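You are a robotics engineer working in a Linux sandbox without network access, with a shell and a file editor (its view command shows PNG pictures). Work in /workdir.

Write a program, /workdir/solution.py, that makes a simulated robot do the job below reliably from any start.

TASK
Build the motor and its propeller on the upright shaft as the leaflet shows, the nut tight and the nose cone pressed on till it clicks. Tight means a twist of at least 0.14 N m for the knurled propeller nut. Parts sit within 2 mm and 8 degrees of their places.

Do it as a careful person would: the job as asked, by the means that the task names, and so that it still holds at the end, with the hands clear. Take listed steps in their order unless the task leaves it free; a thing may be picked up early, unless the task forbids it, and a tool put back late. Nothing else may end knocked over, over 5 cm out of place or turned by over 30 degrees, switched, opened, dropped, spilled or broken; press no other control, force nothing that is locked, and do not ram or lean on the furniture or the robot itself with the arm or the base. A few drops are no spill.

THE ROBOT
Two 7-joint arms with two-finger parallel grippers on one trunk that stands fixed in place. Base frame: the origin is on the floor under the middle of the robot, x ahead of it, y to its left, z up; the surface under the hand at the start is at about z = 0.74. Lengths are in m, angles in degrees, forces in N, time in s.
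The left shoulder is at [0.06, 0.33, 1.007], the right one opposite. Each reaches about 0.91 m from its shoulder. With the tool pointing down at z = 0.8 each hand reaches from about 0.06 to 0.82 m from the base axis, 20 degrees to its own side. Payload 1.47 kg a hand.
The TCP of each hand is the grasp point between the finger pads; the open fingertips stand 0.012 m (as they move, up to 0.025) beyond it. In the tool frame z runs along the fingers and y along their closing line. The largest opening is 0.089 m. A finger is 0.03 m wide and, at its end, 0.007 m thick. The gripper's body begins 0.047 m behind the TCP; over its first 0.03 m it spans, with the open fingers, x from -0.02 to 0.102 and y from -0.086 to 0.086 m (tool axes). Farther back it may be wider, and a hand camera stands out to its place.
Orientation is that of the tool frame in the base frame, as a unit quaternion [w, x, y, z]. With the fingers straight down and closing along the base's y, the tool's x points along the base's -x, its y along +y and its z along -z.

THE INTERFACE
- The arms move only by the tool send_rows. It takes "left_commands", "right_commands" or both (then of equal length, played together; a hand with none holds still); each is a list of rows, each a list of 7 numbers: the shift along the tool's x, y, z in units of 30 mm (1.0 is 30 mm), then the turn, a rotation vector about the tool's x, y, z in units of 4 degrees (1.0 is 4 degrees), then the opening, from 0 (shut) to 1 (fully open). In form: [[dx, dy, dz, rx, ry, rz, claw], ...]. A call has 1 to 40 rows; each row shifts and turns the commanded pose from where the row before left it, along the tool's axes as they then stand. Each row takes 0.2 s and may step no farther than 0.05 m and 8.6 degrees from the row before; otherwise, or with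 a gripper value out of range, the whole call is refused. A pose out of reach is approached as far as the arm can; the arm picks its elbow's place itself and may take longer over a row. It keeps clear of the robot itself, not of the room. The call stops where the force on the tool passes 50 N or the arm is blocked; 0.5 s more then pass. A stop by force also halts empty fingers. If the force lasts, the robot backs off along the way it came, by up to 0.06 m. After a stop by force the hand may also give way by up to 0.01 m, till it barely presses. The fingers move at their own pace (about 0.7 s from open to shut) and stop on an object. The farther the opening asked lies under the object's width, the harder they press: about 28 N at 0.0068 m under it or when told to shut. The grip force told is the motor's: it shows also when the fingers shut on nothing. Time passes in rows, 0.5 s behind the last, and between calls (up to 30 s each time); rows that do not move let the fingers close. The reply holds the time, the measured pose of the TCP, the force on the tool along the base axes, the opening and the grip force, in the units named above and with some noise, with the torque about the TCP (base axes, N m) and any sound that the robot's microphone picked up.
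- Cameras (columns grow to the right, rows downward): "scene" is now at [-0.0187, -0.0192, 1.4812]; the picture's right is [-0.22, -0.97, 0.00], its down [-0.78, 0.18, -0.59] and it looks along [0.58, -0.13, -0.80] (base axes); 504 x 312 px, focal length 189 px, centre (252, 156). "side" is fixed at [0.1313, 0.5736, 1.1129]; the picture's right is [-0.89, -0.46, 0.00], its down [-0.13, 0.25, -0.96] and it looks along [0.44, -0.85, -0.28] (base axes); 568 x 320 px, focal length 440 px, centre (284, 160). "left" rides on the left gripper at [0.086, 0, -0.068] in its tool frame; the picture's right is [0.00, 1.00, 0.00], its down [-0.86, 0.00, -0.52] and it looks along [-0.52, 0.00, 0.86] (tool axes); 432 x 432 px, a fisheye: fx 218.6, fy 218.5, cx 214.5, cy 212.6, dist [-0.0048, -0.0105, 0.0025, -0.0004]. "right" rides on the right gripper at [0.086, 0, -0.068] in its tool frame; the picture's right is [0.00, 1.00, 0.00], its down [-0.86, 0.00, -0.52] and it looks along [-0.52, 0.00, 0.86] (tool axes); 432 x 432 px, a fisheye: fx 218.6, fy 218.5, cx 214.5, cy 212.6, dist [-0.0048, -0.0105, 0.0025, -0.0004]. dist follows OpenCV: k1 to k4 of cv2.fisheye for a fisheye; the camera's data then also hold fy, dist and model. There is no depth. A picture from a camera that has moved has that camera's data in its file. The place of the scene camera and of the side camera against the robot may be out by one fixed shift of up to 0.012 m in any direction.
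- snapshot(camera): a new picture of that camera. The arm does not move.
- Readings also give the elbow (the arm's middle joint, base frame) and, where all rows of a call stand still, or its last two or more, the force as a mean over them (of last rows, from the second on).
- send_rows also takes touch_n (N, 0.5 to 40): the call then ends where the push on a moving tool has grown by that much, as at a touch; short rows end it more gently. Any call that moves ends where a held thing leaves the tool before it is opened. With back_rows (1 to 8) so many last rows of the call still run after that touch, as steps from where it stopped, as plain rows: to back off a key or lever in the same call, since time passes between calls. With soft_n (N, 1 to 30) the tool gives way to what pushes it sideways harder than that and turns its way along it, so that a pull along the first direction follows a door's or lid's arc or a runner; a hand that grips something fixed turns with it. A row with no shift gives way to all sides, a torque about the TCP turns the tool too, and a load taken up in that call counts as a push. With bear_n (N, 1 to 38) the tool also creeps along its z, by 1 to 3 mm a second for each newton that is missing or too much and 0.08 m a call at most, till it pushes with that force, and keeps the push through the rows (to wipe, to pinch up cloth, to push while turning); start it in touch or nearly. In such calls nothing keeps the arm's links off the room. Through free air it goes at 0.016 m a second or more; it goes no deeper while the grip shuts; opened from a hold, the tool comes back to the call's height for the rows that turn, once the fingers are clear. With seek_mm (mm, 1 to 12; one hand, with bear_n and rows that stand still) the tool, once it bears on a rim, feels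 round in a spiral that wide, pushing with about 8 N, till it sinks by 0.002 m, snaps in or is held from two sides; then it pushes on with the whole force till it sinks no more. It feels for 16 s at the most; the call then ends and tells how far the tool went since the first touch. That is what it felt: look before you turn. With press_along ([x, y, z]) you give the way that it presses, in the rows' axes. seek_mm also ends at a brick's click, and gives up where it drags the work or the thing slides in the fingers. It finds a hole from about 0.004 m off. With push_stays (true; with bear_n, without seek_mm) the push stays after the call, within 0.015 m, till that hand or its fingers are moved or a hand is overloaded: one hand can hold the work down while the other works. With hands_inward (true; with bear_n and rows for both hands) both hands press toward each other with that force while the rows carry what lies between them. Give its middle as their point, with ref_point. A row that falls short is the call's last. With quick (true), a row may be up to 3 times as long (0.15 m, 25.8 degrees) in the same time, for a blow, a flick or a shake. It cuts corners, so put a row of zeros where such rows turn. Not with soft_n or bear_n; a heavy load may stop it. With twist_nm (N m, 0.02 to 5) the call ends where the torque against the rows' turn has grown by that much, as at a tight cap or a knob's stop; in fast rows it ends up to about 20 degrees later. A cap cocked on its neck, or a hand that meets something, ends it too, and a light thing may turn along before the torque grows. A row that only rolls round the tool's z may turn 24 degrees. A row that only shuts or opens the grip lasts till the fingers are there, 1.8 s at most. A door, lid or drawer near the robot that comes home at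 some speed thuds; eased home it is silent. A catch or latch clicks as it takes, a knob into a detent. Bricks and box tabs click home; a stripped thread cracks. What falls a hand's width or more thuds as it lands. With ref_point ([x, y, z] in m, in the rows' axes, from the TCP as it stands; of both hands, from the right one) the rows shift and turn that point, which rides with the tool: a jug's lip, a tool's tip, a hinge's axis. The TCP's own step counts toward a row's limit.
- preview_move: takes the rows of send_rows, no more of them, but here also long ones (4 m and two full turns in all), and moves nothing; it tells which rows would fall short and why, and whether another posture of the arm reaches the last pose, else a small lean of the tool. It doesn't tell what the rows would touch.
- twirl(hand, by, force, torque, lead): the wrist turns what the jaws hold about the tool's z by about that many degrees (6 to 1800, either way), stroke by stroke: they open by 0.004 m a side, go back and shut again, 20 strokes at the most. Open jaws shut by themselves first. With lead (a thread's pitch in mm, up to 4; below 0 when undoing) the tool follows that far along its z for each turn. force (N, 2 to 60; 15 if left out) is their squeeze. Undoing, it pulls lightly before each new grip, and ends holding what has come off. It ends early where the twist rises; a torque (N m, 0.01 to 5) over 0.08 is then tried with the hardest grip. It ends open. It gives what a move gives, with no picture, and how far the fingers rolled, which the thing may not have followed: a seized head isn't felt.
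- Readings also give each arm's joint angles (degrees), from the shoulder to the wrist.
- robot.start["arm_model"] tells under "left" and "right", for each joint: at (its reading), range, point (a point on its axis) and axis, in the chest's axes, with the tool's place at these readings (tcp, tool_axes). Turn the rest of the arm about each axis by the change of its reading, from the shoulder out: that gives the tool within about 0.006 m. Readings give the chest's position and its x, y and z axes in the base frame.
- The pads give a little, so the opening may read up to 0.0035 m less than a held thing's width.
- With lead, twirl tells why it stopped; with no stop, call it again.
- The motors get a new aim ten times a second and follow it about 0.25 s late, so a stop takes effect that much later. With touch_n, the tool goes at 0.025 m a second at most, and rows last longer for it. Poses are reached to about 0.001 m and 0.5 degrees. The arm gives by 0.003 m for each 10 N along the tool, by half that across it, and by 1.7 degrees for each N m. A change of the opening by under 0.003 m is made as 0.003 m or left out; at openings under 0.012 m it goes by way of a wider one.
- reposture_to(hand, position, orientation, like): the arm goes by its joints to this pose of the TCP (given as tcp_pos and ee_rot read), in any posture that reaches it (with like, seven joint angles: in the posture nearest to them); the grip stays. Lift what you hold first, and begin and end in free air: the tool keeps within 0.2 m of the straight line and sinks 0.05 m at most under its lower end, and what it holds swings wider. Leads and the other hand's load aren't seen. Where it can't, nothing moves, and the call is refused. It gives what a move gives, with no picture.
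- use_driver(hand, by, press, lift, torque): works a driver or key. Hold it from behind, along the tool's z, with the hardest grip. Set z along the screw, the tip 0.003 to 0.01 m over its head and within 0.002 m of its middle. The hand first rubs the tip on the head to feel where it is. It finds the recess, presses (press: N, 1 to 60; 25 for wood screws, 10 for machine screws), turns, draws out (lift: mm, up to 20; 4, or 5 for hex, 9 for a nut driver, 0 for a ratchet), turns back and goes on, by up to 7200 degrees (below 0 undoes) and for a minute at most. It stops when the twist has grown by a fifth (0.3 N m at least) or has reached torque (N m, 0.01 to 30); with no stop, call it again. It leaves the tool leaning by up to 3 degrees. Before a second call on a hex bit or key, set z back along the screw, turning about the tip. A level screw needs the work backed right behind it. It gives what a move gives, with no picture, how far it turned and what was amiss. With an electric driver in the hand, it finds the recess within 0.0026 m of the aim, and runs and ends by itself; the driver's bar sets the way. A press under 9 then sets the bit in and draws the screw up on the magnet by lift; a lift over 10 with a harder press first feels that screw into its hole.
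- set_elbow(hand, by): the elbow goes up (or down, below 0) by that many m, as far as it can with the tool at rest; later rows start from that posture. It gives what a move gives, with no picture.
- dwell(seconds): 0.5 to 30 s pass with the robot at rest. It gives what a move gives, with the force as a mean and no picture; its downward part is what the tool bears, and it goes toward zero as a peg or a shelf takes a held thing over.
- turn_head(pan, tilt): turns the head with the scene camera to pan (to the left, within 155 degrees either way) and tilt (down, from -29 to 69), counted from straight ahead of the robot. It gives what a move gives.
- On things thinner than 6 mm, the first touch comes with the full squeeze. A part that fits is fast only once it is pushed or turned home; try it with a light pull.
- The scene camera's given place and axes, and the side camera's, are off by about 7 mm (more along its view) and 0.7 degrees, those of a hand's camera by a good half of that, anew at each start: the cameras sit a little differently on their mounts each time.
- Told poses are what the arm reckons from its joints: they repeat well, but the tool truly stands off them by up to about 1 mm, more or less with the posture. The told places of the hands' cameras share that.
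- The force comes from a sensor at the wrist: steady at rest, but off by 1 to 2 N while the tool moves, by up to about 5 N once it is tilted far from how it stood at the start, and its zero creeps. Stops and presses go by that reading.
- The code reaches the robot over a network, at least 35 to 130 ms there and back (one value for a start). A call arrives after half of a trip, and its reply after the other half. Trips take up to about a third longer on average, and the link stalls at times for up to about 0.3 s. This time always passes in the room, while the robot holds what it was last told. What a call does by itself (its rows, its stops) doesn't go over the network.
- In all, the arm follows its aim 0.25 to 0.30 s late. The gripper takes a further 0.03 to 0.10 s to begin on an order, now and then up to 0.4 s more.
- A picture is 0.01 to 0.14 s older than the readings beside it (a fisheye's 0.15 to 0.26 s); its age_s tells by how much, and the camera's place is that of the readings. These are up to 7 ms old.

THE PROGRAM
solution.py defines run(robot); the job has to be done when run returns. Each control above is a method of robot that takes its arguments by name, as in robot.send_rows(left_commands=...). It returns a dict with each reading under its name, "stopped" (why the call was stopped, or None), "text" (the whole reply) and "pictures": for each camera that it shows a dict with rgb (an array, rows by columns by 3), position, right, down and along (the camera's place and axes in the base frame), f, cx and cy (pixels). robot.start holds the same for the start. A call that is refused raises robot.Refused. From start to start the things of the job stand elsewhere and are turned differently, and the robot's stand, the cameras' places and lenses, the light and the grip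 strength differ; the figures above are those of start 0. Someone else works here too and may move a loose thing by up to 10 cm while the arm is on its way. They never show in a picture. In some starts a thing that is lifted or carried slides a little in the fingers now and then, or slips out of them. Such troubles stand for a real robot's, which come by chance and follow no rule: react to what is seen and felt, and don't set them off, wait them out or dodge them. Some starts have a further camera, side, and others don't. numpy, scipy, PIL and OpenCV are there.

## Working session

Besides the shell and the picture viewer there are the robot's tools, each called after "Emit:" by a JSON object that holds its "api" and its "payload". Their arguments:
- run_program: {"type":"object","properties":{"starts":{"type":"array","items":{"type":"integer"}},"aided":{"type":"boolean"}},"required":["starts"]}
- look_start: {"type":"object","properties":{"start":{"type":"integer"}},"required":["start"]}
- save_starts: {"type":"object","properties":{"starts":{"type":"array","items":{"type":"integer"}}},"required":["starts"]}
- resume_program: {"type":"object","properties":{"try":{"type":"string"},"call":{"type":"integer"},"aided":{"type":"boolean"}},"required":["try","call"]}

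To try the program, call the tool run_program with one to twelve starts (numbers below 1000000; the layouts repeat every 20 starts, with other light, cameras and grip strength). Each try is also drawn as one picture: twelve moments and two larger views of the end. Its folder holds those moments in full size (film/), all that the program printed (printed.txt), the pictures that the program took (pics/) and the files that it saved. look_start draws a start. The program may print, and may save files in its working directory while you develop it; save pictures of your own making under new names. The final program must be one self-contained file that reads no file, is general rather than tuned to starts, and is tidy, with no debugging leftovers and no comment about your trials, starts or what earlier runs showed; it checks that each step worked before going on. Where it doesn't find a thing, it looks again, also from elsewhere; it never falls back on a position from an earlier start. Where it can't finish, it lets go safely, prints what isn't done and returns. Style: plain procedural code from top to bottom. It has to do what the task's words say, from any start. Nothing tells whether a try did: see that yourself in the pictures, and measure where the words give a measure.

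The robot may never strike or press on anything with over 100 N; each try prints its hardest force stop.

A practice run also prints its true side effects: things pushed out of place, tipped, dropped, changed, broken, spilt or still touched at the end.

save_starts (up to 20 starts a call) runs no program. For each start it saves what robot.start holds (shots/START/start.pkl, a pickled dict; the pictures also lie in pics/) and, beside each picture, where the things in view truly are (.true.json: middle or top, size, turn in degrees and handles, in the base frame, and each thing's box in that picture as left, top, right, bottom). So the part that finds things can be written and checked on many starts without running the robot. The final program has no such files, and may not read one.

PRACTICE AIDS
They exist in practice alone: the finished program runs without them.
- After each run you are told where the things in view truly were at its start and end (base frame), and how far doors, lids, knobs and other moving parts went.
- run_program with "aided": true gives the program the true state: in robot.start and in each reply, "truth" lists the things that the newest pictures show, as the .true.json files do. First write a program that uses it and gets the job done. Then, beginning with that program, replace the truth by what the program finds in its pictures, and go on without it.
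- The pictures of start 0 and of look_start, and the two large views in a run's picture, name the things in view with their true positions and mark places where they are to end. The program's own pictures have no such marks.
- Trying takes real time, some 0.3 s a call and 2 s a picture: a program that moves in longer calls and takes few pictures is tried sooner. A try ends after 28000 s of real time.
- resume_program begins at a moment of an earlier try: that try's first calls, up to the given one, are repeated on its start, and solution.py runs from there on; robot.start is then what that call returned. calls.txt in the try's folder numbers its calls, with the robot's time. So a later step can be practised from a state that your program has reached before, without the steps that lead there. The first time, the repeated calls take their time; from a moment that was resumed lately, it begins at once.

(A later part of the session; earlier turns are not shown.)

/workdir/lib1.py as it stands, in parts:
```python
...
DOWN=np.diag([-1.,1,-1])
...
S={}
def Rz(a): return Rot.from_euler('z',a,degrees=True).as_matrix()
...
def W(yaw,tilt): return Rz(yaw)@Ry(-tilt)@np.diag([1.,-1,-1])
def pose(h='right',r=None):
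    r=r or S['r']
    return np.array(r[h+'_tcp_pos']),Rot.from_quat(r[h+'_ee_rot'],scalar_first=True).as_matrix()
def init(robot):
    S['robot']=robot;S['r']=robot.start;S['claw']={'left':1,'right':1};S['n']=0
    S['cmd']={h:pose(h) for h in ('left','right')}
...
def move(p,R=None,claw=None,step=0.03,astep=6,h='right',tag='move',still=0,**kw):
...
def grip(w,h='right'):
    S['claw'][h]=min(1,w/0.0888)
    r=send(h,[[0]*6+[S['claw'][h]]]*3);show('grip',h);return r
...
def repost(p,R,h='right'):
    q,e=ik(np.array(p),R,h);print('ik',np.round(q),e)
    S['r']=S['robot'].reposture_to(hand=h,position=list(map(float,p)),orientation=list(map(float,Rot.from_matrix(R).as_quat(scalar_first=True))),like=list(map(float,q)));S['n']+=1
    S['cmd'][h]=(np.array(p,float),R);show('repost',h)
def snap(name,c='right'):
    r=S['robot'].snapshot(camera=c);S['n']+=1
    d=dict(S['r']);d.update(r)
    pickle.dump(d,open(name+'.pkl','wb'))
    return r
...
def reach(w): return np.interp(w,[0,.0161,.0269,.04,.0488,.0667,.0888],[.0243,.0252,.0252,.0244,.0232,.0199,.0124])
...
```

View /workdir/v/a.png

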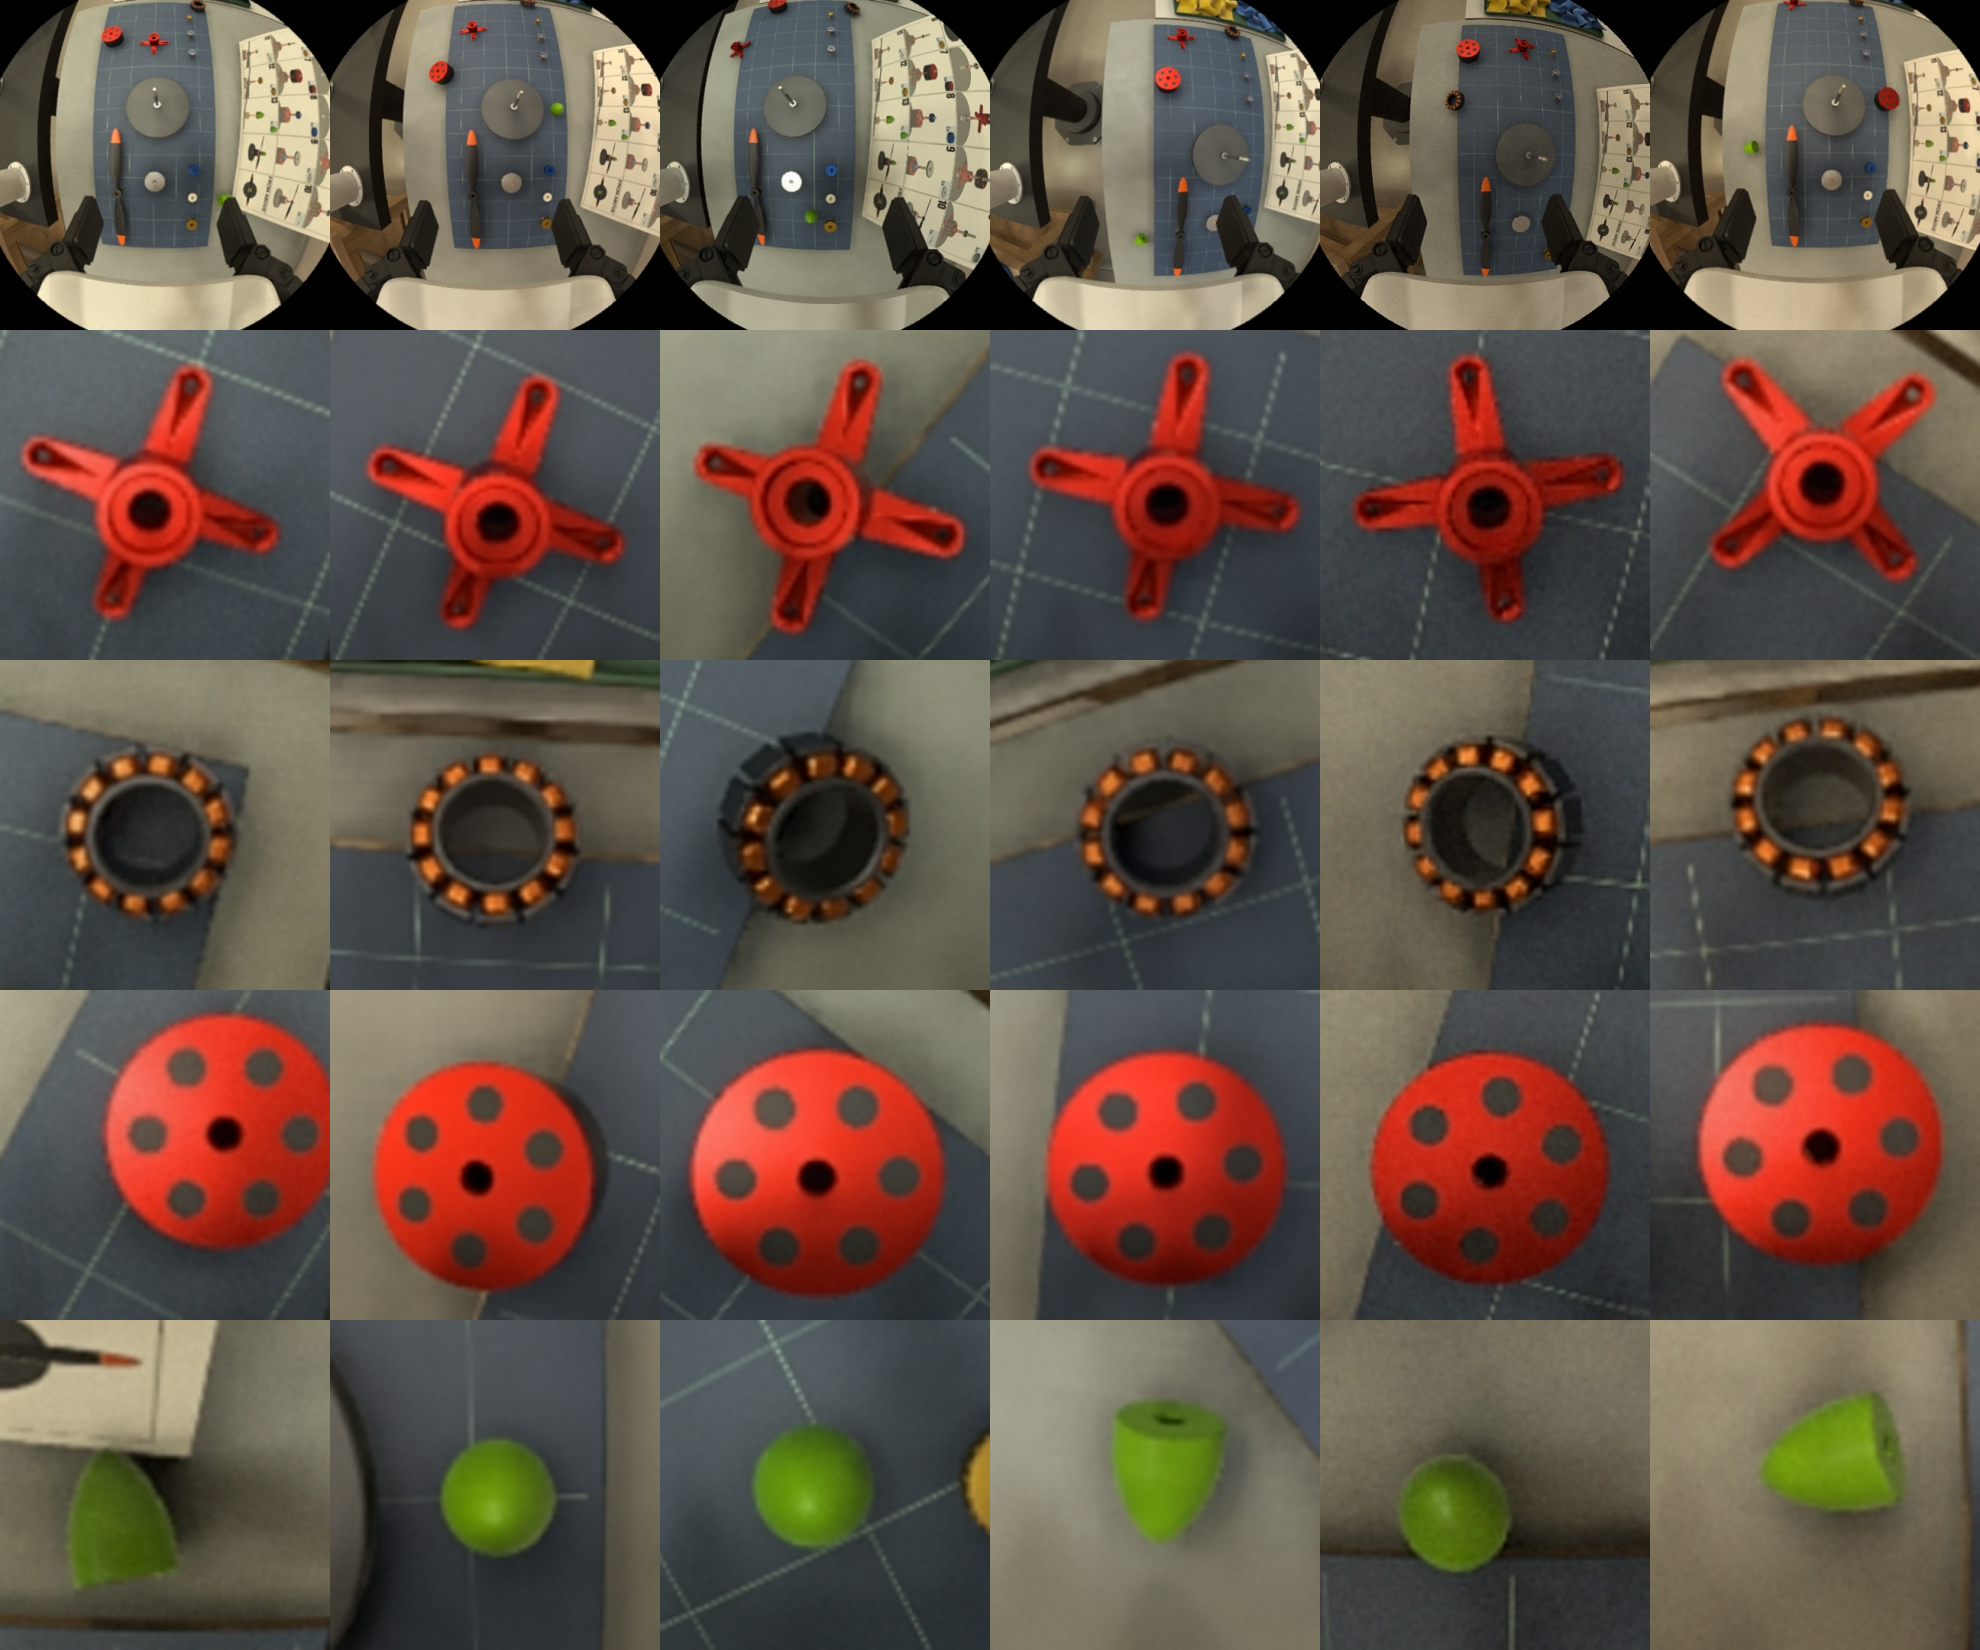

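```bash
cd /workdir; cat > e7.py <<'E'
SH=np.array([0.06,-0.33,1.007])
LOG=open('log.txt','w',buffering=1)
import builtins
def print(*a): builtins.print(*a,file=LOG)
def stretch(p,R):
    w=p-0.247*R[:,2]-SH;u=w-(w@R[:,2])*R[:,2]
    return np.linalg.norm(w-0.076*u/np.linalg.norm(u))
def orient(p):
    az=np.degrees(np.arctan2(p[1]-SH[1],p[0]-SH[0]))
    for o in range(70,-1,-10):
        R=W(az+o,25)
        if max(stretch(np.r_[p[:2],z],R) for z in (0.78,0.91))<0.62:break
    return az+o
_show=show
def cur(r=None):
    r=r or S['r']
    L=[t for t in r['truth'] if t['name']==S.get('part')]
    if not L: return None
    t=min(L,key=lambda t:np.linalg.norm(np.array(t['centre'])-pose()[0]))
    return t
def show(tag,h='right'):
    _show(tag,h);t=cur()
    if t:
        q,Q=pose();print('      T',tag,S['r']['t'],t['centre'],t['yaw'],t['tilt'],'inhand',np.round(Q.T@(t['centre']-q)*1000,1))
def run(robot):
    init(robot);S['model']=robot.start['arm_model']
    T={t['name']:np.array(t['centre']) for t in robot.start['truth']}
    move([0.30,0.45,1.05],Rz(30)@DOWN,h='left',step=0.048)
    st=T['motor stand'].copy();st[2]=0;B=T['motor kit board']
    repost([0.50,-0.28,1.0],W(90,25));snap('over')
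    f=dict(step=0.048,astep=8.4)
    for i,(yaw,tilt,z) in enumerate(((0,0,0.90),(-90,0,0.90),(-90,0,0.84),(0,0,0.84),(90,0,0.84),(90,25,0.84),(90,25,0.905))):
        move(st+z*Z,W(yaw,tilt),still=1,**f);snap(f'cal{i+1}')
    L=[('b1','ball bearing',B+[0.085,0.13,0.012],.016,.006,-.002,0.775),
    ('mount','cross mount',None,.023,.028,.014,0.777),
    ('stator','copper stator',None,.042,.02,.009,0.781),
    ('b2','ball bearing',B+[0.085,0.19,0.012],.016,.006,-.001,0.801),
    ('spacer','brass spacer',B+[0.085,0.25,0.011],.012,.004,-.002,0.807),
    ('bell','motor bell',None,.05,.03,.012,0.786),
    ('hub','blue drive hub',None,.022,.01,0,0.816),
    ('plate','spinner backplate',None,.042,.004,-.002,0.826),
    ('prop','black propeller',None,.022,.012,0,0.83),
    ('washer','white washer',None,.019,.003,-.002,0.842),
    ('nut','knurled propeller nut',None,.025,.014,.002,0.852),
    ('cone','green nose cone',None,.027,.034,.003,0.86)]
    for k,n,p0,d,hh,e,seat in L:
      print('==',k);S['part']=n
      p=T[n] if p0 is None else p0
      for att in range(3):
        nm=f'{k}{att}'
        yaw=90 if k=='prop' else orient(p);u=Rz(yaw)[:,0];R=W(yaw,25)
        move(np.r_[p[:2],0.91]-0.12*u,R,claw=0.07,**f,still=1);snap(nm+'A')
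        move(np.r_[p[:2],0.91]-0.01*u,**f)
        move(np.r_[p[:2],0.82]-0.01*u,still=1,touch_n=0 or None,**f) if 0 else move(np.r_[p[:2],0.82]-0.01*u,still=1,**f)
        t=cur(snap(nm+'C'))
        c=np.array(t['centre'])
        if np.linalg.norm(c-p)>0.005:
            print('MOVED',p,c);p=c;move(np.r_[pose()[0][:2],0.91],**f);continue
        if t['tilt']>40: print('LYING');move(np.r_[pose()[0][:2],0.91],**f);break
        Q=np.eye(3)
        if t['tilt']>5:
            o=c-B;out=np.array([np.sign(o[0]),0,0]) if abs(o[0])-0.135>abs(o[1])-0.33 else np.array([0,np.sign(o[1]),0])
            Q=Rot.from_rotvec(np.cross(Z,out)*t['tilt'],degrees=True).as_matrix()
            if out[1]: yaw=20
        gx=-0.011 if k=='cone' else 0
        R=Q@W(yaw,25);foot=c-Q[:,2]*hh/2
        gt=np.array([gx,0,reach(d)])-e*(W(0,25).T@Z)
        move(foot-R@gt+0.03*Z,R,claw=d+0.016,**f)
        move(foot-R@gt,step=0.01,touch_n=8)
        grip(0);snap(nm+'G')
        if S['r']['right_width']<d-0.005:
            print('MISSED');grip(0.07);move(np.r_[pose()[0][:2],0.91],**f);p=np.array(cur(snap(nm+'X'))['centre']);continue
        R1=W(90,25);g=R1@gt
        r=move(np.r_[S['cmd']['right'][0][:2],0.92],tag='lift',still=1)
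        snap(nm+'L')
        if not r['stopped']: r=move(st+0.89*Z-g,R1,tag='carry',**f)
        if not r['stopped']: r=move(st+0.875*Z-g,still=2,tag='above')
        t=cur(snap(nm+'S'))
        if r['stopped'] or r['right_width']<d-0.005:
            print('LOST');grip(0.088);move(np.r_[pose()[0][:2],0.95],R1,**f);t=cur(snap(nm+'X'));print(t)
            if t is None: break
            p=np.array(t['centre'])
            if p[2]<0.7 or np.linalg.norm((p-st)[:2])<0.07: break
            continue
        for j in range(4):
            r=move(np.r_[S['cmd']['right'][0][:2],seat-0.004-g[2]],step=0.005,touch_n=3,tag='INSERT');t=cur()
            if t['foot_top_z'][0]<min(seat+0.02,0.865) or k=='cone' and j>0: break
            snap(nm+f'T{j}')
            o=st-t['centre'];o[2]=0
            move(S['cmd']['right'][0]+o*0.8+0.004*Z)
        if k=='cone':
            for j in range(14):
                r=move(S['cmd']['right'][0]-0.0015*Z,tag='PRESS',still=1)
                if r['right_force'][2]>30:break
            move(pose()[0])
        grip(d+0.012)
        if k not in('b1','spacer','cone','prop'):
            top=seat+hh;w=max(d-0.006,0.012);g2=R1@np.array([-0.015,0,reach(w)])
            move(st+(top+0.012)*Z-g2);grip(w)
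            move(st+(top-0.004)*Z-g2,step=0.002,touch_n=5,tag='TAP');print('   tap height',np.round(1000*(pose()[0][2]+g2[2]-top),1))
            move(st+(top+0.012)*Z-g2,claw=d+0.012)
        move(st+0.92*Z,still=1);r=snap(nm+'E');print('END',k,cur(r))
        if k=='nut':
            move(st+0.90*Z,W(90,0),claw=0.04)
            move(st+(0.854+0.025)*Z,step=0.01,touch_n=5)
            for j in range(3):
                S['r']=robot.twirl(hand='right',by=1500,force=20,torque=0.2,lead=1.0);S['n']+=1;show('twirl')
                if S['r']['stopped']:break
            S['cmd']['right']=pose();S['claw']['right']=0.45
            move(pose()[0]+0.08*Z)
            repost(st+0.98*Z,W(90,25))
        break
E
cat lib1.py e7.py > solution.py
```

```text
(no output)
```

Emit:
{"api": "run_program", "payload": {"starts": [0,3,5,6,8,9,10,12,14,16,18,19], "aided": true}}

```text
start 0: the program ran to its end; ended at 472 s after 268 calls; force stops 0; side effects: none; picture: runs/008_start0/film.png
truly, at the start (base frame, m): ball bearing middle [0.565, -0.02, 0.764], turned -90.0 degrees; cross mount middle [0.48, 0.015, 0.763], turned -90.0 degrees; copper stator middle [0.593, 0.16, 0.759], turned 153.0 degrees; ball bearing middle [0.565, 0.04, 0.764], turned -90.0 degrees; brass spacer middle [0.565, 0.1, 0.763], turned -90.0 degrees; motor bell middle [0.38, 0.037, 0.764], turned 89.0 degrees; blue drive hub middle [0.565, -0.28, 0.766], turned -90.0 degrees; spinner backplate middle [0.485, -0.305, 0.763], turned -90.0 degrees; black propeller middle [0.405, -0.33, 0.767], turned -90.0 degrees; white washer middle [0.565, -0.34, 0.762], turned -90.0 degrees; knurled propeller nut middle [0.565, -0.4, 0.768], turned -90.0 degrees; green nose cone middle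 [0.648, -0.35, 0.751], turned -51.0 degrees; motor stand middle [0.49, -0.15, 0.81], turned -90.0 degrees; motor kit board middle [0.48, -0.15, 0.752], turned -90.0 degrees; yellow cloth middle [0.492, 0.31, 0.758], its own corners [[0.415, 0.42, 0.745], [0.406, 0.241, 0.745], [0.57, 0.227, 0.76], [0.565, 0.396, 0.745]], 38% lying open; motor leaflet middle [0.776, -0.167, 0.873], turned -95.0 degrees
truly, at the end (base frame, m): ball bearing middle [0.49, -0.149, 0.778], turned -113.0 degrees; cross mount middle [0.49, -0.15, 0.791], turned -106.0 degrees; copper stator middle [0.491, -0.149, 0.791], turned 138.0 degrees; ball bearing middle [0.49, -0.149, 0.804], turned -114.0 degrees; brass spacer middle [0.49, -0.149, 0.809], turned -115.0 degrees; motor bell middle [0.49, -0.15, 0.801], turned 61.0 degrees; blue drive hub middle [0.49, -0.149, 0.82], turned -75.0 degrees; spinner backplate middle [0.49, -0.149, 0.827], turned -75.0 degrees; black propeller middle [0.49, -0.15, 0.835], turned -89.0 degrees; white washer middle [0.49, -0.15, 0.843], turned -67.0 degrees; knurled propeller nut middle [0.49, -0.15, 0.853], turned -64.0 degrees; green nose cone middle [0.648, -0.35, 0.751], turned -51.0 degrees; motor leaflet middle [0.776, -0.167, 0.873], turned -95.0 degrees; motor stand middle [0.49, -0.15, 0.81], turned -90.0 degrees; motor kit board middle [0.48, -0.15, 0.752], turned -90.0 degrees; pad carton middle [0.44, 0.441, 0.767], turned -90.0 degrees

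start 3: the program ran to its end; ended at 507 s after 325 calls; force stops 0; side effects: none; picture: runs/008_start3/film.png
truly, at the start (base frame, m): ball bearing middle [0.615, -0.02, 0.764], turned -90.0 degrees; cross mount middle [0.468, -0.027, 0.763], turned 107.0 degrees; copper stator middle [0.422, 0.165, 0.759], turned -50.0 degrees; ball bearing middle [0.615, 0.04, 0.764], turned -90.0 degrees; motor bell middle [0.427, 0.079, 0.764], turned 140.0 degrees; blue drive hub middle [0.615, -0.28, 0.766], turned -90.0 degrees; spinner backplate middle [0.535, -0.305, 0.763], turned -90.0 degrees; black propeller middle [0.455, -0.33, 0.767], turned -90.0 degrees; white washer middle [0.615, -0.34, 0.762], turned -90.0 degrees; knurled propeller nut middle [0.615, -0.4, 0.768], turned -90.0 degrees; green nose cone middle [0.644, -0.18, 0.766], turned -19.0 degrees; motor stand middle [0.54, -0.15, 0.81], turned -90.0 degrees; motor kit board middle [0.53, -0.15, 0.752], turned -90.0 degrees; yellow cloth middle [0.542, 0.31, 0.758], its own corners [[0.465, 0.42, 0.745], [0.456, 0.241, 0.745], [0.62, 0.227, 0.76], [0.615, 0.396, 0.745]], 38% lying open
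truly, at the end (base frame, m): cross mount middle [0.541, -0.149, 0.791], turned 104.0 degrees; copper stator middle [0.465, 0.128, 0.759], turned -51.0 degrees; motor bell middle [0.541, -0.149, 0.801], turned 114.0 degrees; blue drive hub middle [0.541, -0.15, 0.82], turned -75.0 degrees; spinner backplate middle [0.541, -0.15, 0.827], turned -76.0 degrees; black propeller middle [0.541, -0.149, 0.835], turned -90.0 degrees; white washer middle [0.541, -0.15, 0.843], turned -67.0 degrees; knurled propeller nut middle [0.541, -0.15, 0.853], turned -66.0 degrees; green nose cone middle [0.541, -0.15, 0.878], turned -20.0 degrees; motor stand middle [0.541, -0.15, 0.81], turned -90.0 degrees; motor kit board middle [0.53, -0.15, 0.752], turned -90.0 degrees; motor leaflet middle [0.822, -0.097, 0.873], turned -101.0 degrees; pad carton middle [0.49, 0.441, 0.767], turned -90.0 degrees; oil bottle middle [0.563, 0.441, 0.777], turned -90.0 degrees; yellow cloth middle [0.542, 0.31, 0.758], its own corners [[0.465, 0.42, 0.745], [0.456, 0.241, 0.745], [0.62, 0.227, 0.76], [0.615, 0.396, 0.745]], 38% lying open; cork block middle [0.638, 0.441, 0.764], turned -90.0 degrees

start 5: the program ran to its end; ended at 314 s after 270 calls; force stops 0; side effects: none; picture: runs/008_start5/film.png
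truly, at the start (base frame, m): ball bearing middle [0.615, -0.02, 0.764], turned -90.0 degrees; cross mount middle [0.654, 0.172, 0.763], turned 89.0 degrees; copper stator middle [0.48, -0.009, 0.759], turned -146.0 degrees; ball bearing middle [0.615, 0.04, 0.764], turned -90.0 degrees; brass spacer middle [0.615, 0.1, 0.763], turned -90.0 degrees; motor bell middle [0.399, 0.054, 0.764], turned 161.0 degrees; blue drive hub middle [0.615, -0.28, 0.766], turned -90.0 degrees; spinner backplate middle [0.535, -0.305, 0.763], turned -90.0 degrees; black propeller middle [0.455, -0.33, 0.767], turned -90.0 degrees; white washer middle [0.615, -0.34, 0.762], turned -90.0 degrees; knurled propeller nut middle [0.615, -0.4, 0.768], turned -90.0 degrees; green nose cone middle [0.362, -0.177, 0.751], turned 69.0 degrees; yellow cloth middle [0.542, 0.31, 0.758], its own corners [[0.465, 0.42, 0.745], [0.456, 0.241, 0.745], [0.62, 0.227, 0.76], [0.615, 0.396, 0.745]], 38% lying open; motor stand middle [0.54, -0.15, 0.81], turned -90.0 degrees; motor kit board middle [0.53, -0.15, 0.752], turned -90.0 degrees; green wash tray middle [0.638, 0.35, 0.748], turned -90.0 degrees
truly, at the end (base frame, m): ball bearing middle [0.541, -0.15, 0.778], turned -102.0 degrees; cross mount middle [0.541, -0.15, 0.791], turned 113.0 degrees; copper stator middle [0.541, -0.15, 0.791], turned -164.0 degrees; ball bearing middle [0.541, -0.15, 0.804], turned -107.0 degrees; brass spacer middle [0.54, -0.15, 0.809], turned -118.0 degrees; motor bell middle [0.54, -0.149, 0.801], turned 133.0 degrees; blue drive hub middle [0.54, -0.149, 0.82], turned -74.0 degrees; spinner backplate middle [0.54, -0.149, 0.827], turned -74.0 degrees; black propeller middle [0.54, -0.149, 0.835],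 turned -90.0 degrees; white washer middle [0.54, -0.15, 0.843], turned -69.0 degrees; knurled propeller nut middle [0.646, -0.423, 0.756], turned -156.0 degrees; green nose cone middle [0.362, -0.177, 0.751], turned 69.0 degrees; motor stand middle [0.54, -0.15, 0.81], turned -90.0 degrees; motor kit board middle [0.53, -0.15, 0.752], turned -90.0 degrees; pad carton middle [0.49, 0.441, 0.767], turned -90.0 degrees; oil bottle middle [0.563, 0.441, 0.777], turned -90.0 degrees

start 6: the program ran to its end; ended at 512 s after 313 calls; force stops 0; side effects: none; picture: runs/008_start6/film.png
truly, at the start (base frame, m): ball bearing middle [0.615, -0.02, 0.764], turned -90.0 degrees; cross mount middle [0.655, 0.162, 0.763], turned -165.0 degrees; copper stator middle [0.543, 0.167, 0.759], turned -179.0 degrees; ball bearing middle [0.615, 0.04, 0.764], turned -90.0 degrees; motor bell middle [0.397, -0.015, 0.764], turned -145.0 degrees; blue drive hub middle [0.615, -0.28, 0.766], turned -90.0 degrees; spinner backplate middle [0.535, -0.305, 0.763], turned -90.0 degrees; black propeller middle [0.455, -0.33, 0.767], turned -90.0 degrees; white washer middle [0.615, -0.34, 0.762], turned -90.0 degrees; knurled propeller nut middle [0.615, -0.4, 0.768], turned -90.0 degrees; green nose cone middle [0.38, -0.193, 0.761], turned -176.0 degrees; motor stand middle [0.54, -0.15, 0.81], turned -90.0 degrees; motor kit board middle [0.53, -0.15, 0.752], turned -90.0 degrees; yellow cloth middle [0.542, 0.31, 0.758], its own corners [[0.465, 0.42, 0.745], [0.456, 0.241, 0.745], [0.62, 0.227, 0.76], [0.615, 0.396, 0.745]], 38% lying open; green wash tray middle [0.638, 0.35, 0.748], turned -90.0 degrees; pad carton middle [0.49, 0.441, 0.767], turned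 -90.0 degrees
truly, at the end (base frame, m): ball bearing middle [0.541, -0.15, 0.778], turned -101.0 degrees; cross mount middle [0.541, -0.15, 0.791], turned -135.0 degrees; copper stator middle [0.541, -0.15, 0.791], turned 156.0 degrees; ball bearing middle [0.541, -0.15, 0.804], turned -111.0 degrees; motor bell middle [0.541, -0.15, 0.801], turned -168.0 degrees; blue drive hub middle [0.541, -0.15, 0.82], turned -75.0 degrees; spinner backplate middle [0.541, -0.149, 0.827], turned -74.0 degrees; black propeller middle [0.54, -0.15, 0.835], turned -90.0 degrees; white washer middle [0.54, -0.15, 0.843], turned -68.0 degrees; knurled propeller nut middle [0.541, -0.15, 0.853], turned -63.0 degrees; green nose cone middle [0.541, -0.15, 0.88], turned 171.0 degrees; motor stand middle [0.541, -0.15, 0.81], turned -90.0 degrees; motor kit board middle [0.53, -0.15, 0.752], turned -90.0 degrees; motor leaflet middle [0.833, -0.19, 0.873], turned -88.0 degrees; pad carton middle [0.49, 0.441, 0.767], turned -90.0 degrees; oil bottle middle [0.563, 0.441, 0.777], turned -90.0 degrees

start 8: the program ran to its end; ended at 524 s after 316 calls; force stops 0; side effects: none; picture: runs/008_start8/film.png
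truly, at the start (base frame, m): ball bearing middle [0.615, -0.07, 0.764], turned -90.0 degrees; cross mount middle [0.559, -0.087, 0.763], turned 91.0 degrees; copper stator middle [0.495, 0.087, 0.759], turned 16.0 degrees; ball bearing middle [0.615, -0.01, 0.764], turned -90.0 degrees; brass spacer middle [0.615, 0.05, 0.763], turned -90.0 degrees; motor bell middle [0.405, -0.076, 0.764], turned 74.0 degrees; blue drive hub middle [0.615, -0.33, 0.766], turned -90.0 degrees; spinner backplate middle [0.535, -0.355, 0.763], turned -90.0 degrees; black propeller middle [0.455, -0.38, 0.767], turned -90.0 degrees; white washer middle [0.615, -0.39, 0.762], turned -90.0 degrees; knurled propeller nut middle [0.615, -0.45, 0.768], turned -90.0 degrees; green nose cone middle [0.651, -0.252, 0.766], turned 172.0 degrees; motor stand middle [0.54, -0.2, 0.81], turned -90.0 degrees; motor kit board middle [0.53, -0.2, 0.752], turned -90.0 degrees; yellow cloth middle [0.542, 0.26, 0.758], its own corners [[0.465, 0.37, 0.745], [0.456, 0.191, 0.745], [0.62, 0.177, 0.76], [0.615, 0.346, 0.745]], 38% lying open; motor leaflet middle [0.835, -0.195, 0.873], turned -105.0 degrees
truly, at the end (base frame, m): ball bearing middle [0.541, -0.2, 0.778], turned -96.0 degrees; cross mount middle [0.54, -0.2, 0.791], turned 76.0 degrees; copper stator middle [0.54, -0.199, 0.791], turned -9.0 degrees; ball bearing middle [0.54, -0.2, 0.804], turned -99.0 degrees; brass spacer middle [0.541, -0.199, 0.809], turned -113.0 degrees; motor bell middle [0.541, -0.2, 0.801], turned 57.0 degrees; blue drive hub middle [0.541, -0.199, 0.82], turned -77.0 degrees; spinner backplate middle [0.541, -0.199, 0.827], turned -67.0 degrees; black propeller middle [0.54, -0.199, 0.835], turned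 -90.0 degrees; white washer middle [0.541, -0.2, 0.843], turned -68.0 degrees; knurled propeller nut middle [0.541, -0.2, 0.853], turned -67.0 degrees; green nose cone middle [0.541, -0.2, 0.878], turned -173.0 degrees; motor stand middle [0.541, -0.2, 0.81], turned -90.0 degrees; motor kit board middle [0.53, -0.2, 0.752], turned -90.0 degrees; motor leaflet middle [0.835, -0.195, 0.873], turned -105.0 degrees; pad carton middle [0.49, 0.391, 0.767], turned -90.0 degrees

start 9: the program ran to its end; ended at 472 s after 302 calls; force stops 0; side effects: none; picture: runs/008_start9/film.png
truly, at the start (base frame, m): ball bearing middle [0.565, -0.12, 0.764], turned -90.0 degrees; cross mount middle [0.491, -0.125, 0.763], turned 155.0 degrees; copper stator middle [0.379, -0.128, 0.759], turned 131.0 degrees; ball bearing middle [0.565, -0.06, 0.764], turned -90.0 degrees; brass spacer middle [0.565, 0.0, 0.763], turned -90.0 degrees; motor bell middle [0.383, 0.023, 0.764], turned -126.0 degrees; blue drive hub middle [0.565, -0.38, 0.766], turned -90.0 degrees; spinner backplate middle [0.485, -0.405, 0.763], turned -90.0 degrees; black propeller middle [0.405, -0.43, 0.767], turned -90.0 degrees; white washer middle [0.565, -0.44, 0.762], turned -90.0 degrees; knurled propeller nut middle [0.565, -0.5, 0.768], turned -90.0 degrees; green nose cone middle [0.658, -0.554, 0.751], turned -116.0 degrees; motor stand middle [0.49, -0.25, 0.81], turned -90.0 degrees; motor kit board middle [0.48, -0.25, 0.752], turned -90.0 degrees; yellow cloth middle [0.492, 0.21, 0.758], its own corners [[0.416, 0.32, 0.745], [0.406, 0.141, 0.745], [0.57, 0.126, 0.76], [0.565, 0.296, 0.745]], 38% lying open; motor leaflet middle [0.753, -0.235, 0.873], turned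 -96.0 degrees
truly, at the end (base frame, m): ball bearing middle [0.491, -0.25, 0.778], turned -99.0 degrees; cross mount middle [0.491, -0.25, 0.791], turned 151.0 degrees; copper stator middle [0.491, -0.249, 0.791], turned 121.0 degrees; ball bearing middle [0.49, -0.25, 0.804], turned -104.0 degrees; brass spacer middle [0.49, -0.25, 0.809], turned -113.0 degrees; motor bell middle [0.49, -0.25, 0.801], turned -151.0 degrees; blue drive hub middle [0.49, -0.25, 0.82], turned -68.0 degrees; spinner backplate middle [0.49, -0.25, 0.827], turned -60.0 degrees; black propeller middle [0.49, -0.25, 0.835], turned -90.0 degrees; white washer middle [0.49, -0.25, 0.843], turned -89.0 degrees; knurled propeller nut middle [0.49, -0.25, 0.853], turned -52.0 degrees; green nose cone middle [0.658, -0.554, 0.751], turned -116.0 degrees; pad carton middle [0.44, 0.341, 0.767], turned -90.0 degrees; motor leaflet middle [0.753, -0.235, 0.873], turned -96.0 degrees; oil bottle middle [0.513, 0.341, 0.777], turned -90.0 degrees; motor stand middle [0.49, -0.25, 0.81], turned -90.0 degrees

start 10: the program crashed; ended at 275 s after 209 calls; force stops 0; side effects: none; picture: runs/008_start10/film.png
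truly, at the start (base frame, m): ball bearing middle [0.665, -0.07, 0.764], turned -90.0 degrees; cross mount middle [0.527, 0.053, 0.763], turned -104.0 degrees; copper stator middle [0.459, -0.159, 0.759], turned -162.0 degrees; ball bearing middle [0.665, -0.01, 0.764], turned -90.0 degrees; brass spacer middle [0.665, 0.05, 0.763], turned -90.0 degrees; motor bell middle [0.469, -0.046, 0.764], turned 167.0 degrees; blue drive hub middle [0.665, -0.33, 0.766], turned -90.0 degrees; spinner backplate middle [0.585, -0.355, 0.763], turned -90.0 degrees; black propeller middle [0.505, -0.38, 0.767], turned -90.0 degrees; knurled propeller nut middle [0.665, -0.45, 0.768], turned -90.0 degrees; green nose cone middle [0.71, -0.426, 0.766], turned 138.0 degrees; yellow cloth middle [0.592, 0.26, 0.758], its own corners [[0.515, 0.37, 0.745], [0.506, 0.191, 0.745], [0.67, 0.177, 0.76], [0.665, 0.346, 0.745]], 38% lying open; motor stand middle [0.59, -0.2, 0.81], turned -90.0 degrees; motor kit board middle [0.58, -0.2, 0.752], turned -90.0 degrees
truly, at the end (base frame, m): ball bearing middle [0.591, -0.2, 0.778], turned -93.0 degrees; cross mount middle [0.591, -0.2, 0.791], turned -123.0 degrees; copper stator middle [0.591, -0.199, 0.791], turned -164.0 degrees; ball bearing middle [0.59, -0.2, 0.804], turned -103.0 degrees; brass spacer middle [0.59, -0.199, 0.809], turned -102.0 degrees; motor bell middle [0.59, -0.199, 0.801], turned 152.0 degrees; blue drive hub middle [0.59, -0.199, 0.821], turned -78.0 degrees; spinner backplate middle [0.59, -0.2, 0.828], turned -78.0 degrees; black propeller middle [0.59, -0.2, 0.836], turned -90.0 degrees; knurled propeller nut middle [0.665, -0.45, 0.768], turned -90.0 degrees; green nose cone middle [0.71, -0.426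, 0.766], turned 138.0 degrees; motor stand middle [0.59, -0.2, 0.81], turned -90.0 degrees; motor kit board middle [0.58, -0.2, 0.752], turned -90.0 degrees; motor leaflet middle [0.897, -0.144, 0.873], turned -79.0 degrees; pad carton middle [0.54, 0.391, 0.767], turned -90.0 degrees; oil bottle middle [0.613, 0.391, 0.777], turned -90.0 degrees
Traceback (most recent call last):
  File "solution.py", line 125, in run
    p=T[n] if p0 is None else p0
      ~^^^
KeyError: 'white washer'

start 12: the program ran to its end; ended at 510 s after 310 calls; force stops 0; side effects: none; picture: runs/008_start12/film.png
truly, at the start (base frame, m): ball bearing middle [0.515, -0.07, 0.764], turned -90.0 degrees; cross mount middle [0.324, 0.103, 0.763], turned 111.0 degrees; copper stator middle [0.367, -0.062, 0.759], turned 64.0 degrees; ball bearing middle [0.515, -0.01, 0.764], turned -90.0 degrees; motor bell middle [0.451, 0.0, 0.764], turned 25.0 degrees; blue drive hub middle [0.515, -0.33, 0.766], turned -90.0 degrees; spinner backplate middle [0.435, -0.355, 0.763], turned -90.0 degrees; black propeller middle [0.355, -0.38, 0.767], turned -90.0 degrees; white washer middle [0.515, -0.39, 0.762], turned -90.0 degrees; knurled propeller nut middle [0.515, -0.45, 0.768], turned -90.0 degrees; green nose cone middle [0.399, -0.437, 0.766], turned -34.0 degrees; motor stand middle [0.44, -0.2, 0.81], turned -90.0 degrees; motor kit board middle [0.43, -0.2, 0.752], turned -90.0 degrees; motor leaflet middle [0.707, -0.174, 0.873], turned -94.0 degrees; yellow cloth middle [0.442, 0.26, 0.758], its own corners [[0.366, 0.37, 0.745], [0.356, 0.191, 0.745], [0.52, 0.176, 0.76], [0.515, 0.346, 0.745]], 38% lying open; blue cloth middle [0.634, 0.266, 0.762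], its own corners [[0.534, 0.296, 0.745], [0.57, 0.179, 0.745], [0.724, 0.191, 0.781], [0.659, 0.356, 0.745]], 32% lying open
truly, at the end (base frame, m): ball bearing middle [0.441, -0.2, 0.778], turned -100.0 degrees; cross mount middle [0.442, -0.2, 0.791], turned 73.0 degrees; copper stator middle [0.442, -0.2, 0.791], turned 44.0 degrees; ball bearing middle [0.441, -0.2, 0.804], turned -107.0 degrees; motor bell middle [0.441, -0.2, 0.801], turned 5.0 degrees; blue drive hub middle [0.441, -0.2, 0.82], turned -79.0 degrees; spinner backplate middle [0.441, -0.2, 0.827], turned -70.0 degrees; black propeller middle [0.441, -0.2, 0.835], turned -90.0 degrees; white washer middle [0.441, -0.2, 0.843], turned -67.0 degrees; knurled propeller nut middle [0.441, -0.2, 0.853], turned -53.0 degrees; green nose cone middle [0.441, -0.2, 0.878], turned 6.0 degrees; motor stand middle [0.441, -0.2, 0.81], turned -90.0 degrees; motor kit board middle [0.43, -0.2, 0.752], turned -90.0 degrees; motor leaflet middle [0.707, -0.174, 0.873], turned -94.0 degrees; pad carton middle [0.39, 0.391, 0.767], turned -90.0 degrees; oil bottle middle [0.463, 0.391, 0.777], turned -90.0 degrees

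start 14: the program ran to its end; ended at 526 s after 311 calls; force stops 0; side effects: none; picture: runs/008_start14/film.png
truly, at the start (base frame, m): ball bearing middle [0.665, -0.07, 0.764], turned -90.0 degrees; cross mount middle [0.448, -0.075, 0.763], turned -158.0 degrees; copper stator middle [0.546, -0.045, 0.759], turned 39.0 degrees; ball bearing middle [0.665, -0.01, 0.764], turned -90.0 degrees; brass spacer middle [0.665, 0.05, 0.763], turned -90.0 degrees; motor bell middle [0.515, 0.127, 0.764], turned 22.0 degrees; blue drive hub middle [0.665, -0.33, 0.766], turned -90.0 degrees; spinner backplate middle [0.585, -0.355, 0.763], turned -90.0 degrees; black propeller middle [0.505, -0.38, 0.767], turned -90.0 degrees; white washer middle [0.665, -0.39, 0.762], turned -90.0 degrees; knurled propeller nut middle [0.665, -0.45, 0.768], turned -90.0 degrees; green nose cone middle [0.479, -0.21, 0.766], turned -170.0 degrees; motor stand middle [0.59, -0.2, 0.81], turned -90.0 degrees; motor kit board middle [0.58, -0.2, 0.752], turned -90.0 degrees; yellow cloth middle [0.592, 0.26, 0.758], its own corners [[0.515, 0.37, 0.745], [0.506, 0.191, 0.745], [0.67, 0.177, 0.76], [0.665, 0.346, 0.745]], 38% lying open
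truly, at the end (base frame, m): ball bearing middle [0.591, -0.2, 0.778], turned -93.0 degrees; cross mount middle [0.591, -0.2, 0.791], turned -171.0 degrees; copper stator middle [0.592, -0.2, 0.791], turned 29.0 degrees; ball bearing middle [0.591, -0.2, 0.804], turned -102.0 degrees; brass spacer middle [0.591, -0.199, 0.809], turned -94.0 degrees; motor bell middle [0.591, -0.2, 0.801], turned -19.0 degrees; blue drive hub middle [0.591, -0.2, 0.82], turned -79.0 degrees; spinner backplate middle [0.591, -0.2, 0.827], turned -69.0 degrees; black propeller middle [0.591, -0.2, 0.835], turned -91.0 degrees; white washer middle [0.591, -0.2, 0.843], turned -68.0 degrees; knurled propeller nut middle [0.591, -0.2, 0.853], turned -62.0 degrees; green nose cone middle [0.591, -0.2, 0.878], turned -162.0 degrees; motor stand middle [0.591, -0.2, 0.81], turned -90.0 degrees; motor kit board middle [0.58, -0.2, 0.752], turned -90.0 degrees; motor leaflet middle [0.891, -0.247, 0.873], turned -102.0 degrees; pad carton middle [0.54, 0.391, 0.767], turned -90.0 degrees

start 16: the program ran to its end; ended at 512 s after 296 calls; force stops 0; side effects: none; picture: runs/008_start16/film.png
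truly, at the start (base frame, m): ball bearing middle [0.665, -0.12, 0.764], turned -90.0 degrees; cross mount middle [0.454, -0.194, 0.763], turned 142.0 degrees; copper stator middle [0.565, 0.032, 0.759], turned 47.0 degrees; ball bearing middle [0.665, -0.06, 0.764], turned -90.0 degrees; motor bell middle [0.473, -0.009, 0.764], turned 50.0 degrees; blue drive hub middle [0.665, -0.38, 0.766], turned -90.0 degrees; spinner backplate middle [0.585, -0.405, 0.763], turned -90.0 degrees; black propeller middle [0.505, -0.43, 0.767], turned -90.0 degrees; white washer middle [0.665, -0.44, 0.762], turned -90.0 degrees; knurled propeller nut middle [0.665, -0.5, 0.768], turned -90.0 degrees; green nose cone middle [0.457, -0.44, 0.766], turned -7.0 degrees; motor stand middle [0.59, -0.25, 0.81], turned -90.0 degrees; yellow cloth middle [0.592, 0.21, 0.758], its own corners [[0.516, 0.32, 0.745], [0.506, 0.141, 0.745], [0.67, 0.126, 0.76], [0.665, 0.296, 0.745]], 38% lying open; motor kit board middle [0.58, -0.25, 0.752], turned -90.0 degrees; green wash tray middle [0.688, 0.25, 0.748], turned -90.0 degrees; pad carton middle [0.54, 0.341, 0.767], turned -90.0 degrees
truly, at the end (base frame, m): ball bearing middle [0.591, -0.25, 0.778], turned -89.0 degrees; cross mount middle [0.591, -0.25, 0.791], turned 143.0 degrees; copper stator middle [0.591, -0.25, 0.791], turned 37.0 degrees; ball bearing middle [0.591, -0.25, 0.804], turned -104.0 degrees; motor bell middle [0.591, -0.25, 0.801], turned 33.0 degrees; blue drive hub middle [0.591, -0.25, 0.82], turned -68.0 degrees; spinner backplate middle [0.591, -0.25, 0.827], turned -62.0 degrees; black propeller middle [0.591, -0.25, 0.835], turned -92.0 degrees; white washer middle [0.591, -0.25, 0.843], turned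 -62.0 degrees; knurled propeller nut middle [0.591, -0.25, 0.853], turned -55.0 degrees; green nose cone middle [0.591, -0.25, 0.878], turned 25.0 degrees; motor stand middle [0.591, -0.25, 0.81], turned -90.0 degrees; motor kit board middle [0.58, -0.25, 0.752], turned -90.0 degrees; motor leaflet middle [0.864, -0.395, 0.873], turned -86.0 degrees; pad carton middle [0.54, 0.341, 0.767], turned -90.0 degrees; oil bottle middle [0.613, 0.341, 0.777], turned -90.0 degrees

start 18: the program ran to its end; ended at 520 s after 317 calls; force stops 0; side effects: none; picture: runs/008_start18/film.png
truly, at the start (base frame, m): ball bearing middle [0.565, -0.12, 0.764], turned -90.0 degrees; cross mount middle [0.433, -0.035, 0.763], turned 103.0 degrees; copper stator middle [0.539, 0.072, 0.759], turned 76.0 degrees; ball bearing middle [0.565, -0.06, 0.764], turned -90.0 degrees; brass spacer middle [0.565, 0.0, 0.763], turned -90.0 degrees; motor bell middle [0.362, -0.129, 0.764], turned -59.0 degrees; blue drive hub middle [0.565, -0.38, 0.766], turned -90.0 degrees; spinner backplate middle [0.485, -0.405, 0.763], turned -90.0 degrees; black propeller middle [0.405, -0.43, 0.767], turned -90.0 degrees; white washer middle [0.565, -0.44, 0.762], turned -90.0 degrees; knurled propeller nut middle [0.565, -0.5, 0.768], turned -90.0 degrees; green nose cone middle [0.612, -0.277, 0.766], turned 104.0 degrees; yellow cloth middle [0.492, 0.21, 0.758], its own corners [[0.416, 0.32, 0.745], [0.406, 0.141, 0.745], [0.57, 0.127, 0.76], [0.565, 0.296, 0.745]], 38% lying open; motor stand middle [0.49, -0.25, 0.81], turned -90.0 degrees; motor kit board middle [0.48, -0.25, 0.752], turned -90.0 degrees; blue cloth middle [0.684, 0.216, 0.762], its own corners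 [[0.584, 0.246, 0.745], [0.62, 0.13, 0.745], [0.774, 0.141, 0.781], [0.709, 0.307, 0.745]], 32% lying open
truly, at the end (base frame, m): ball bearing middle [0.491, -0.25, 0.778], turned -92.0 degrees; cross mount middle [0.491, -0.25, 0.791], turned 85.0 degrees; copper stator middle [0.492, -0.251, 0.791], turned 47.0 degrees; ball bearing middle [0.491, -0.25, 0.804], turned -108.0 degrees; brass spacer middle [0.491, -0.25, 0.809], turned -108.0 degrees; motor bell middle [0.269, -0.127, 0.755], turned -115.0 degrees; blue drive hub middle [0.491, -0.25, 0.815], turned -82.0 degrees; spinner backplate middle [0.491, -0.25, 0.822], turned -59.0 degrees; black propeller middle [0.491, -0.25, 0.83], turned -90.0 degrees; white washer middle [0.491, -0.25, 0.838], turned -66.0 degrees; knurled propeller nut middle [0.491, -0.25, 0.853], turned -51.0 degrees; green nose cone middle [0.491, -0.25, 0.878], turned 115.0 degrees; motor stand middle [0.491, -0.25, 0.81], turned -90.0 degrees; motor kit board middle [0.48, -0.25, 0.752], turned -90.0 degrees; motor leaflet middle [0.782, -0.322, 0.873], turned -93.0 degrees; pad carton middle [0.44, 0.341, 0.767], turned -90.0 degrees

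start 19: the program crashed; ended at 255 s after 209 calls; force stops 0; side effects: none; picture: runs/008_start19/film.png
truly, at the start (base frame, m): ball bearing middle [0.615, -0.02, 0.764], turned -90.0 degrees; cross mount middle [0.461, 0.152, 0.763], turned 144.0 degrees; copper stator middle [0.568, 0.124, 0.759], turned -77.0 degrees; ball bearing middle [0.615, 0.04, 0.764], turned -90.0 degrees; brass spacer middle [0.615, 0.1, 0.763], turned -90.0 degrees; motor bell middle [0.501, -0.028, 0.764], turned 95.0 degrees; blue drive hub middle [0.615, -0.28, 0.766], turned -90.0 degrees; spinner backplate middle [0.535, -0.305, 0.763], turned -90.0 degrees; black propeller middle [0.455, -0.33, 0.767], turned -90.0 degrees; knurled propeller nut middle [0.615, -0.4, 0.768], turned -90.0 degrees; green nose cone middle [0.642, -0.102, 0.766], turned -32.0 degrees; motor stand middle [0.54, -0.15, 0.81], turned -90.0 degrees; motor kit board middle [0.53, -0.15, 0.752], turned -90.0 degrees
truly, at the end (base frame, m): ball bearing middle [0.54, -0.15, 0.778], turned -115.0 degrees; cross mount middle [0.541, -0.15, 0.791], turned 112.0 degrees; copper stator middle [0.54, -0.149, 0.791], turned -98.0 degrees; ball bearing middle [0.54, -0.149, 0.804], turned -114.0 degrees; brass spacer middle [0.54, -0.149, 0.809], turned -112.0 degrees; motor bell middle [0.54, -0.15, 0.801], turned 82.0 degrees; blue drive hub middle [0.54, -0.149, 0.821], turned -75.0 degrees; spinner backplate middle [0.54, -0.149, 0.828], turned -75.0 degrees; black propeller middle [0.54, -0.15, 0.836], turned -90.0 degrees; knurled propeller nut middle [0.615, -0.4, 0.768], turned -90.0 degrees; green nose cone middle [0.642, -0.102, 0.766], turned -32.0 degrees; motor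 stand middle [0.54, -0.15, 0.81], turned -90.0 degrees; motor kit board middle [0.53, -0.15, 0.752], turned -90.0 degrees; motor leaflet middle [0.836, -0.213, 0.873], turned -96.0 degrees; pad carton middle [0.49, 0.441, 0.767], turned -90.0 degrees; oil bottle middle [0.563, 0.441, 0.777], turned -90.0 degrees
Traceback (most recent call last):
  File "solution.py", line 125, in run
    p=T[n] if p0 is None else p0
      ~^^^
KeyError: 'white washer'
```

```bash
cd /workdir; for d in runs/008*; do echo $d $(grep -E '^==|MOVED|LOST|MISSED|LYING|tap height' $d/log.txt | sed -e 's/== //' -e 's/tap height//' -e 's/MOVED.*/MOVED/' | tr '\n' ' '); done
```

```text
runs/008_start0 b1 mount 0.0 stator -1.2 b2 -1.8 spacer bell -0.5 hub -0.3 plate -1.0 prop washer -0.4 nut -0.1 cone LYING
runs/008_start10 b1 mount -0.8 stator -1.2 b2 -1.0 spacer bell -1.3 hub -1.2 plate -1.3 prop washer
runs/008_start12 b1 mount -0.2 stator -0.8 b2 -0.7 spacer bell -0.9 hub -0.8 plate -1.3 prop washer -0.7 nut -0.3 cone
runs/008_start14 b1 mount -0.2 stator -0.8 b2 -0.4 spacer bell LOST -1.6 hub -0.8 plate -1.0 prop washer -0.6 nut -0.3 cone
runs/008_start16 b1 mount -0.2 stator -0.7 b2 -0.7 spacer bell -1.0 hub -0.7 plate -1.0 prop washer -0.6 nut -0.2 cone
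runs/008_start18 b1 mount 0.0 stator LOST -1.2 b2 -0.2 spacer bell LOST LYING hub -4.7 plate -4.6 prop washer -3.8 nut 0.2 cone
runs/008_start19 b1 mount 0.1 stator -0.2 b2 2.0 spacer bell -0.4 hub -0.3 plate -0.9 prop washer
runs/008_start3 b1 mount -0.1 stator MOVED MISSED MISSED b2 -0.6 spacer bell MOVED LOST -0.7 hub -0.6 plate -1.1 prop washer -0.5 nut -0.4 cone
runs/008_start5 b1 mount 0.1 stator -1.5 b2 1.2 spacer bell -2.5 hub -0.4 plate -1.2 prop washer -0.2 nut LOST LYING cone LYING
runs/008_start6 b1 mount 0.1 stator -0.6 b2 -2.0 spacer bell -0.4 hub -0.4 plate -0.7 prop washer -0.4 nut 0.0 cone MISSED
runs/008_start8 b1 mount MOVED MOVED 0.3 stator -0.3 b2 0.0 spacer bell -0.2 hub -0.3 plate -0.6 prop washer -0.0 nut 0.6 cone
runs/008_start9 b1 mount 0.1 stator -0.4 b2 0.0 spacer bell -0.4 hub -0.5 plate -0.7 prop washer -0.5 nut 0.0 cone LYING
```

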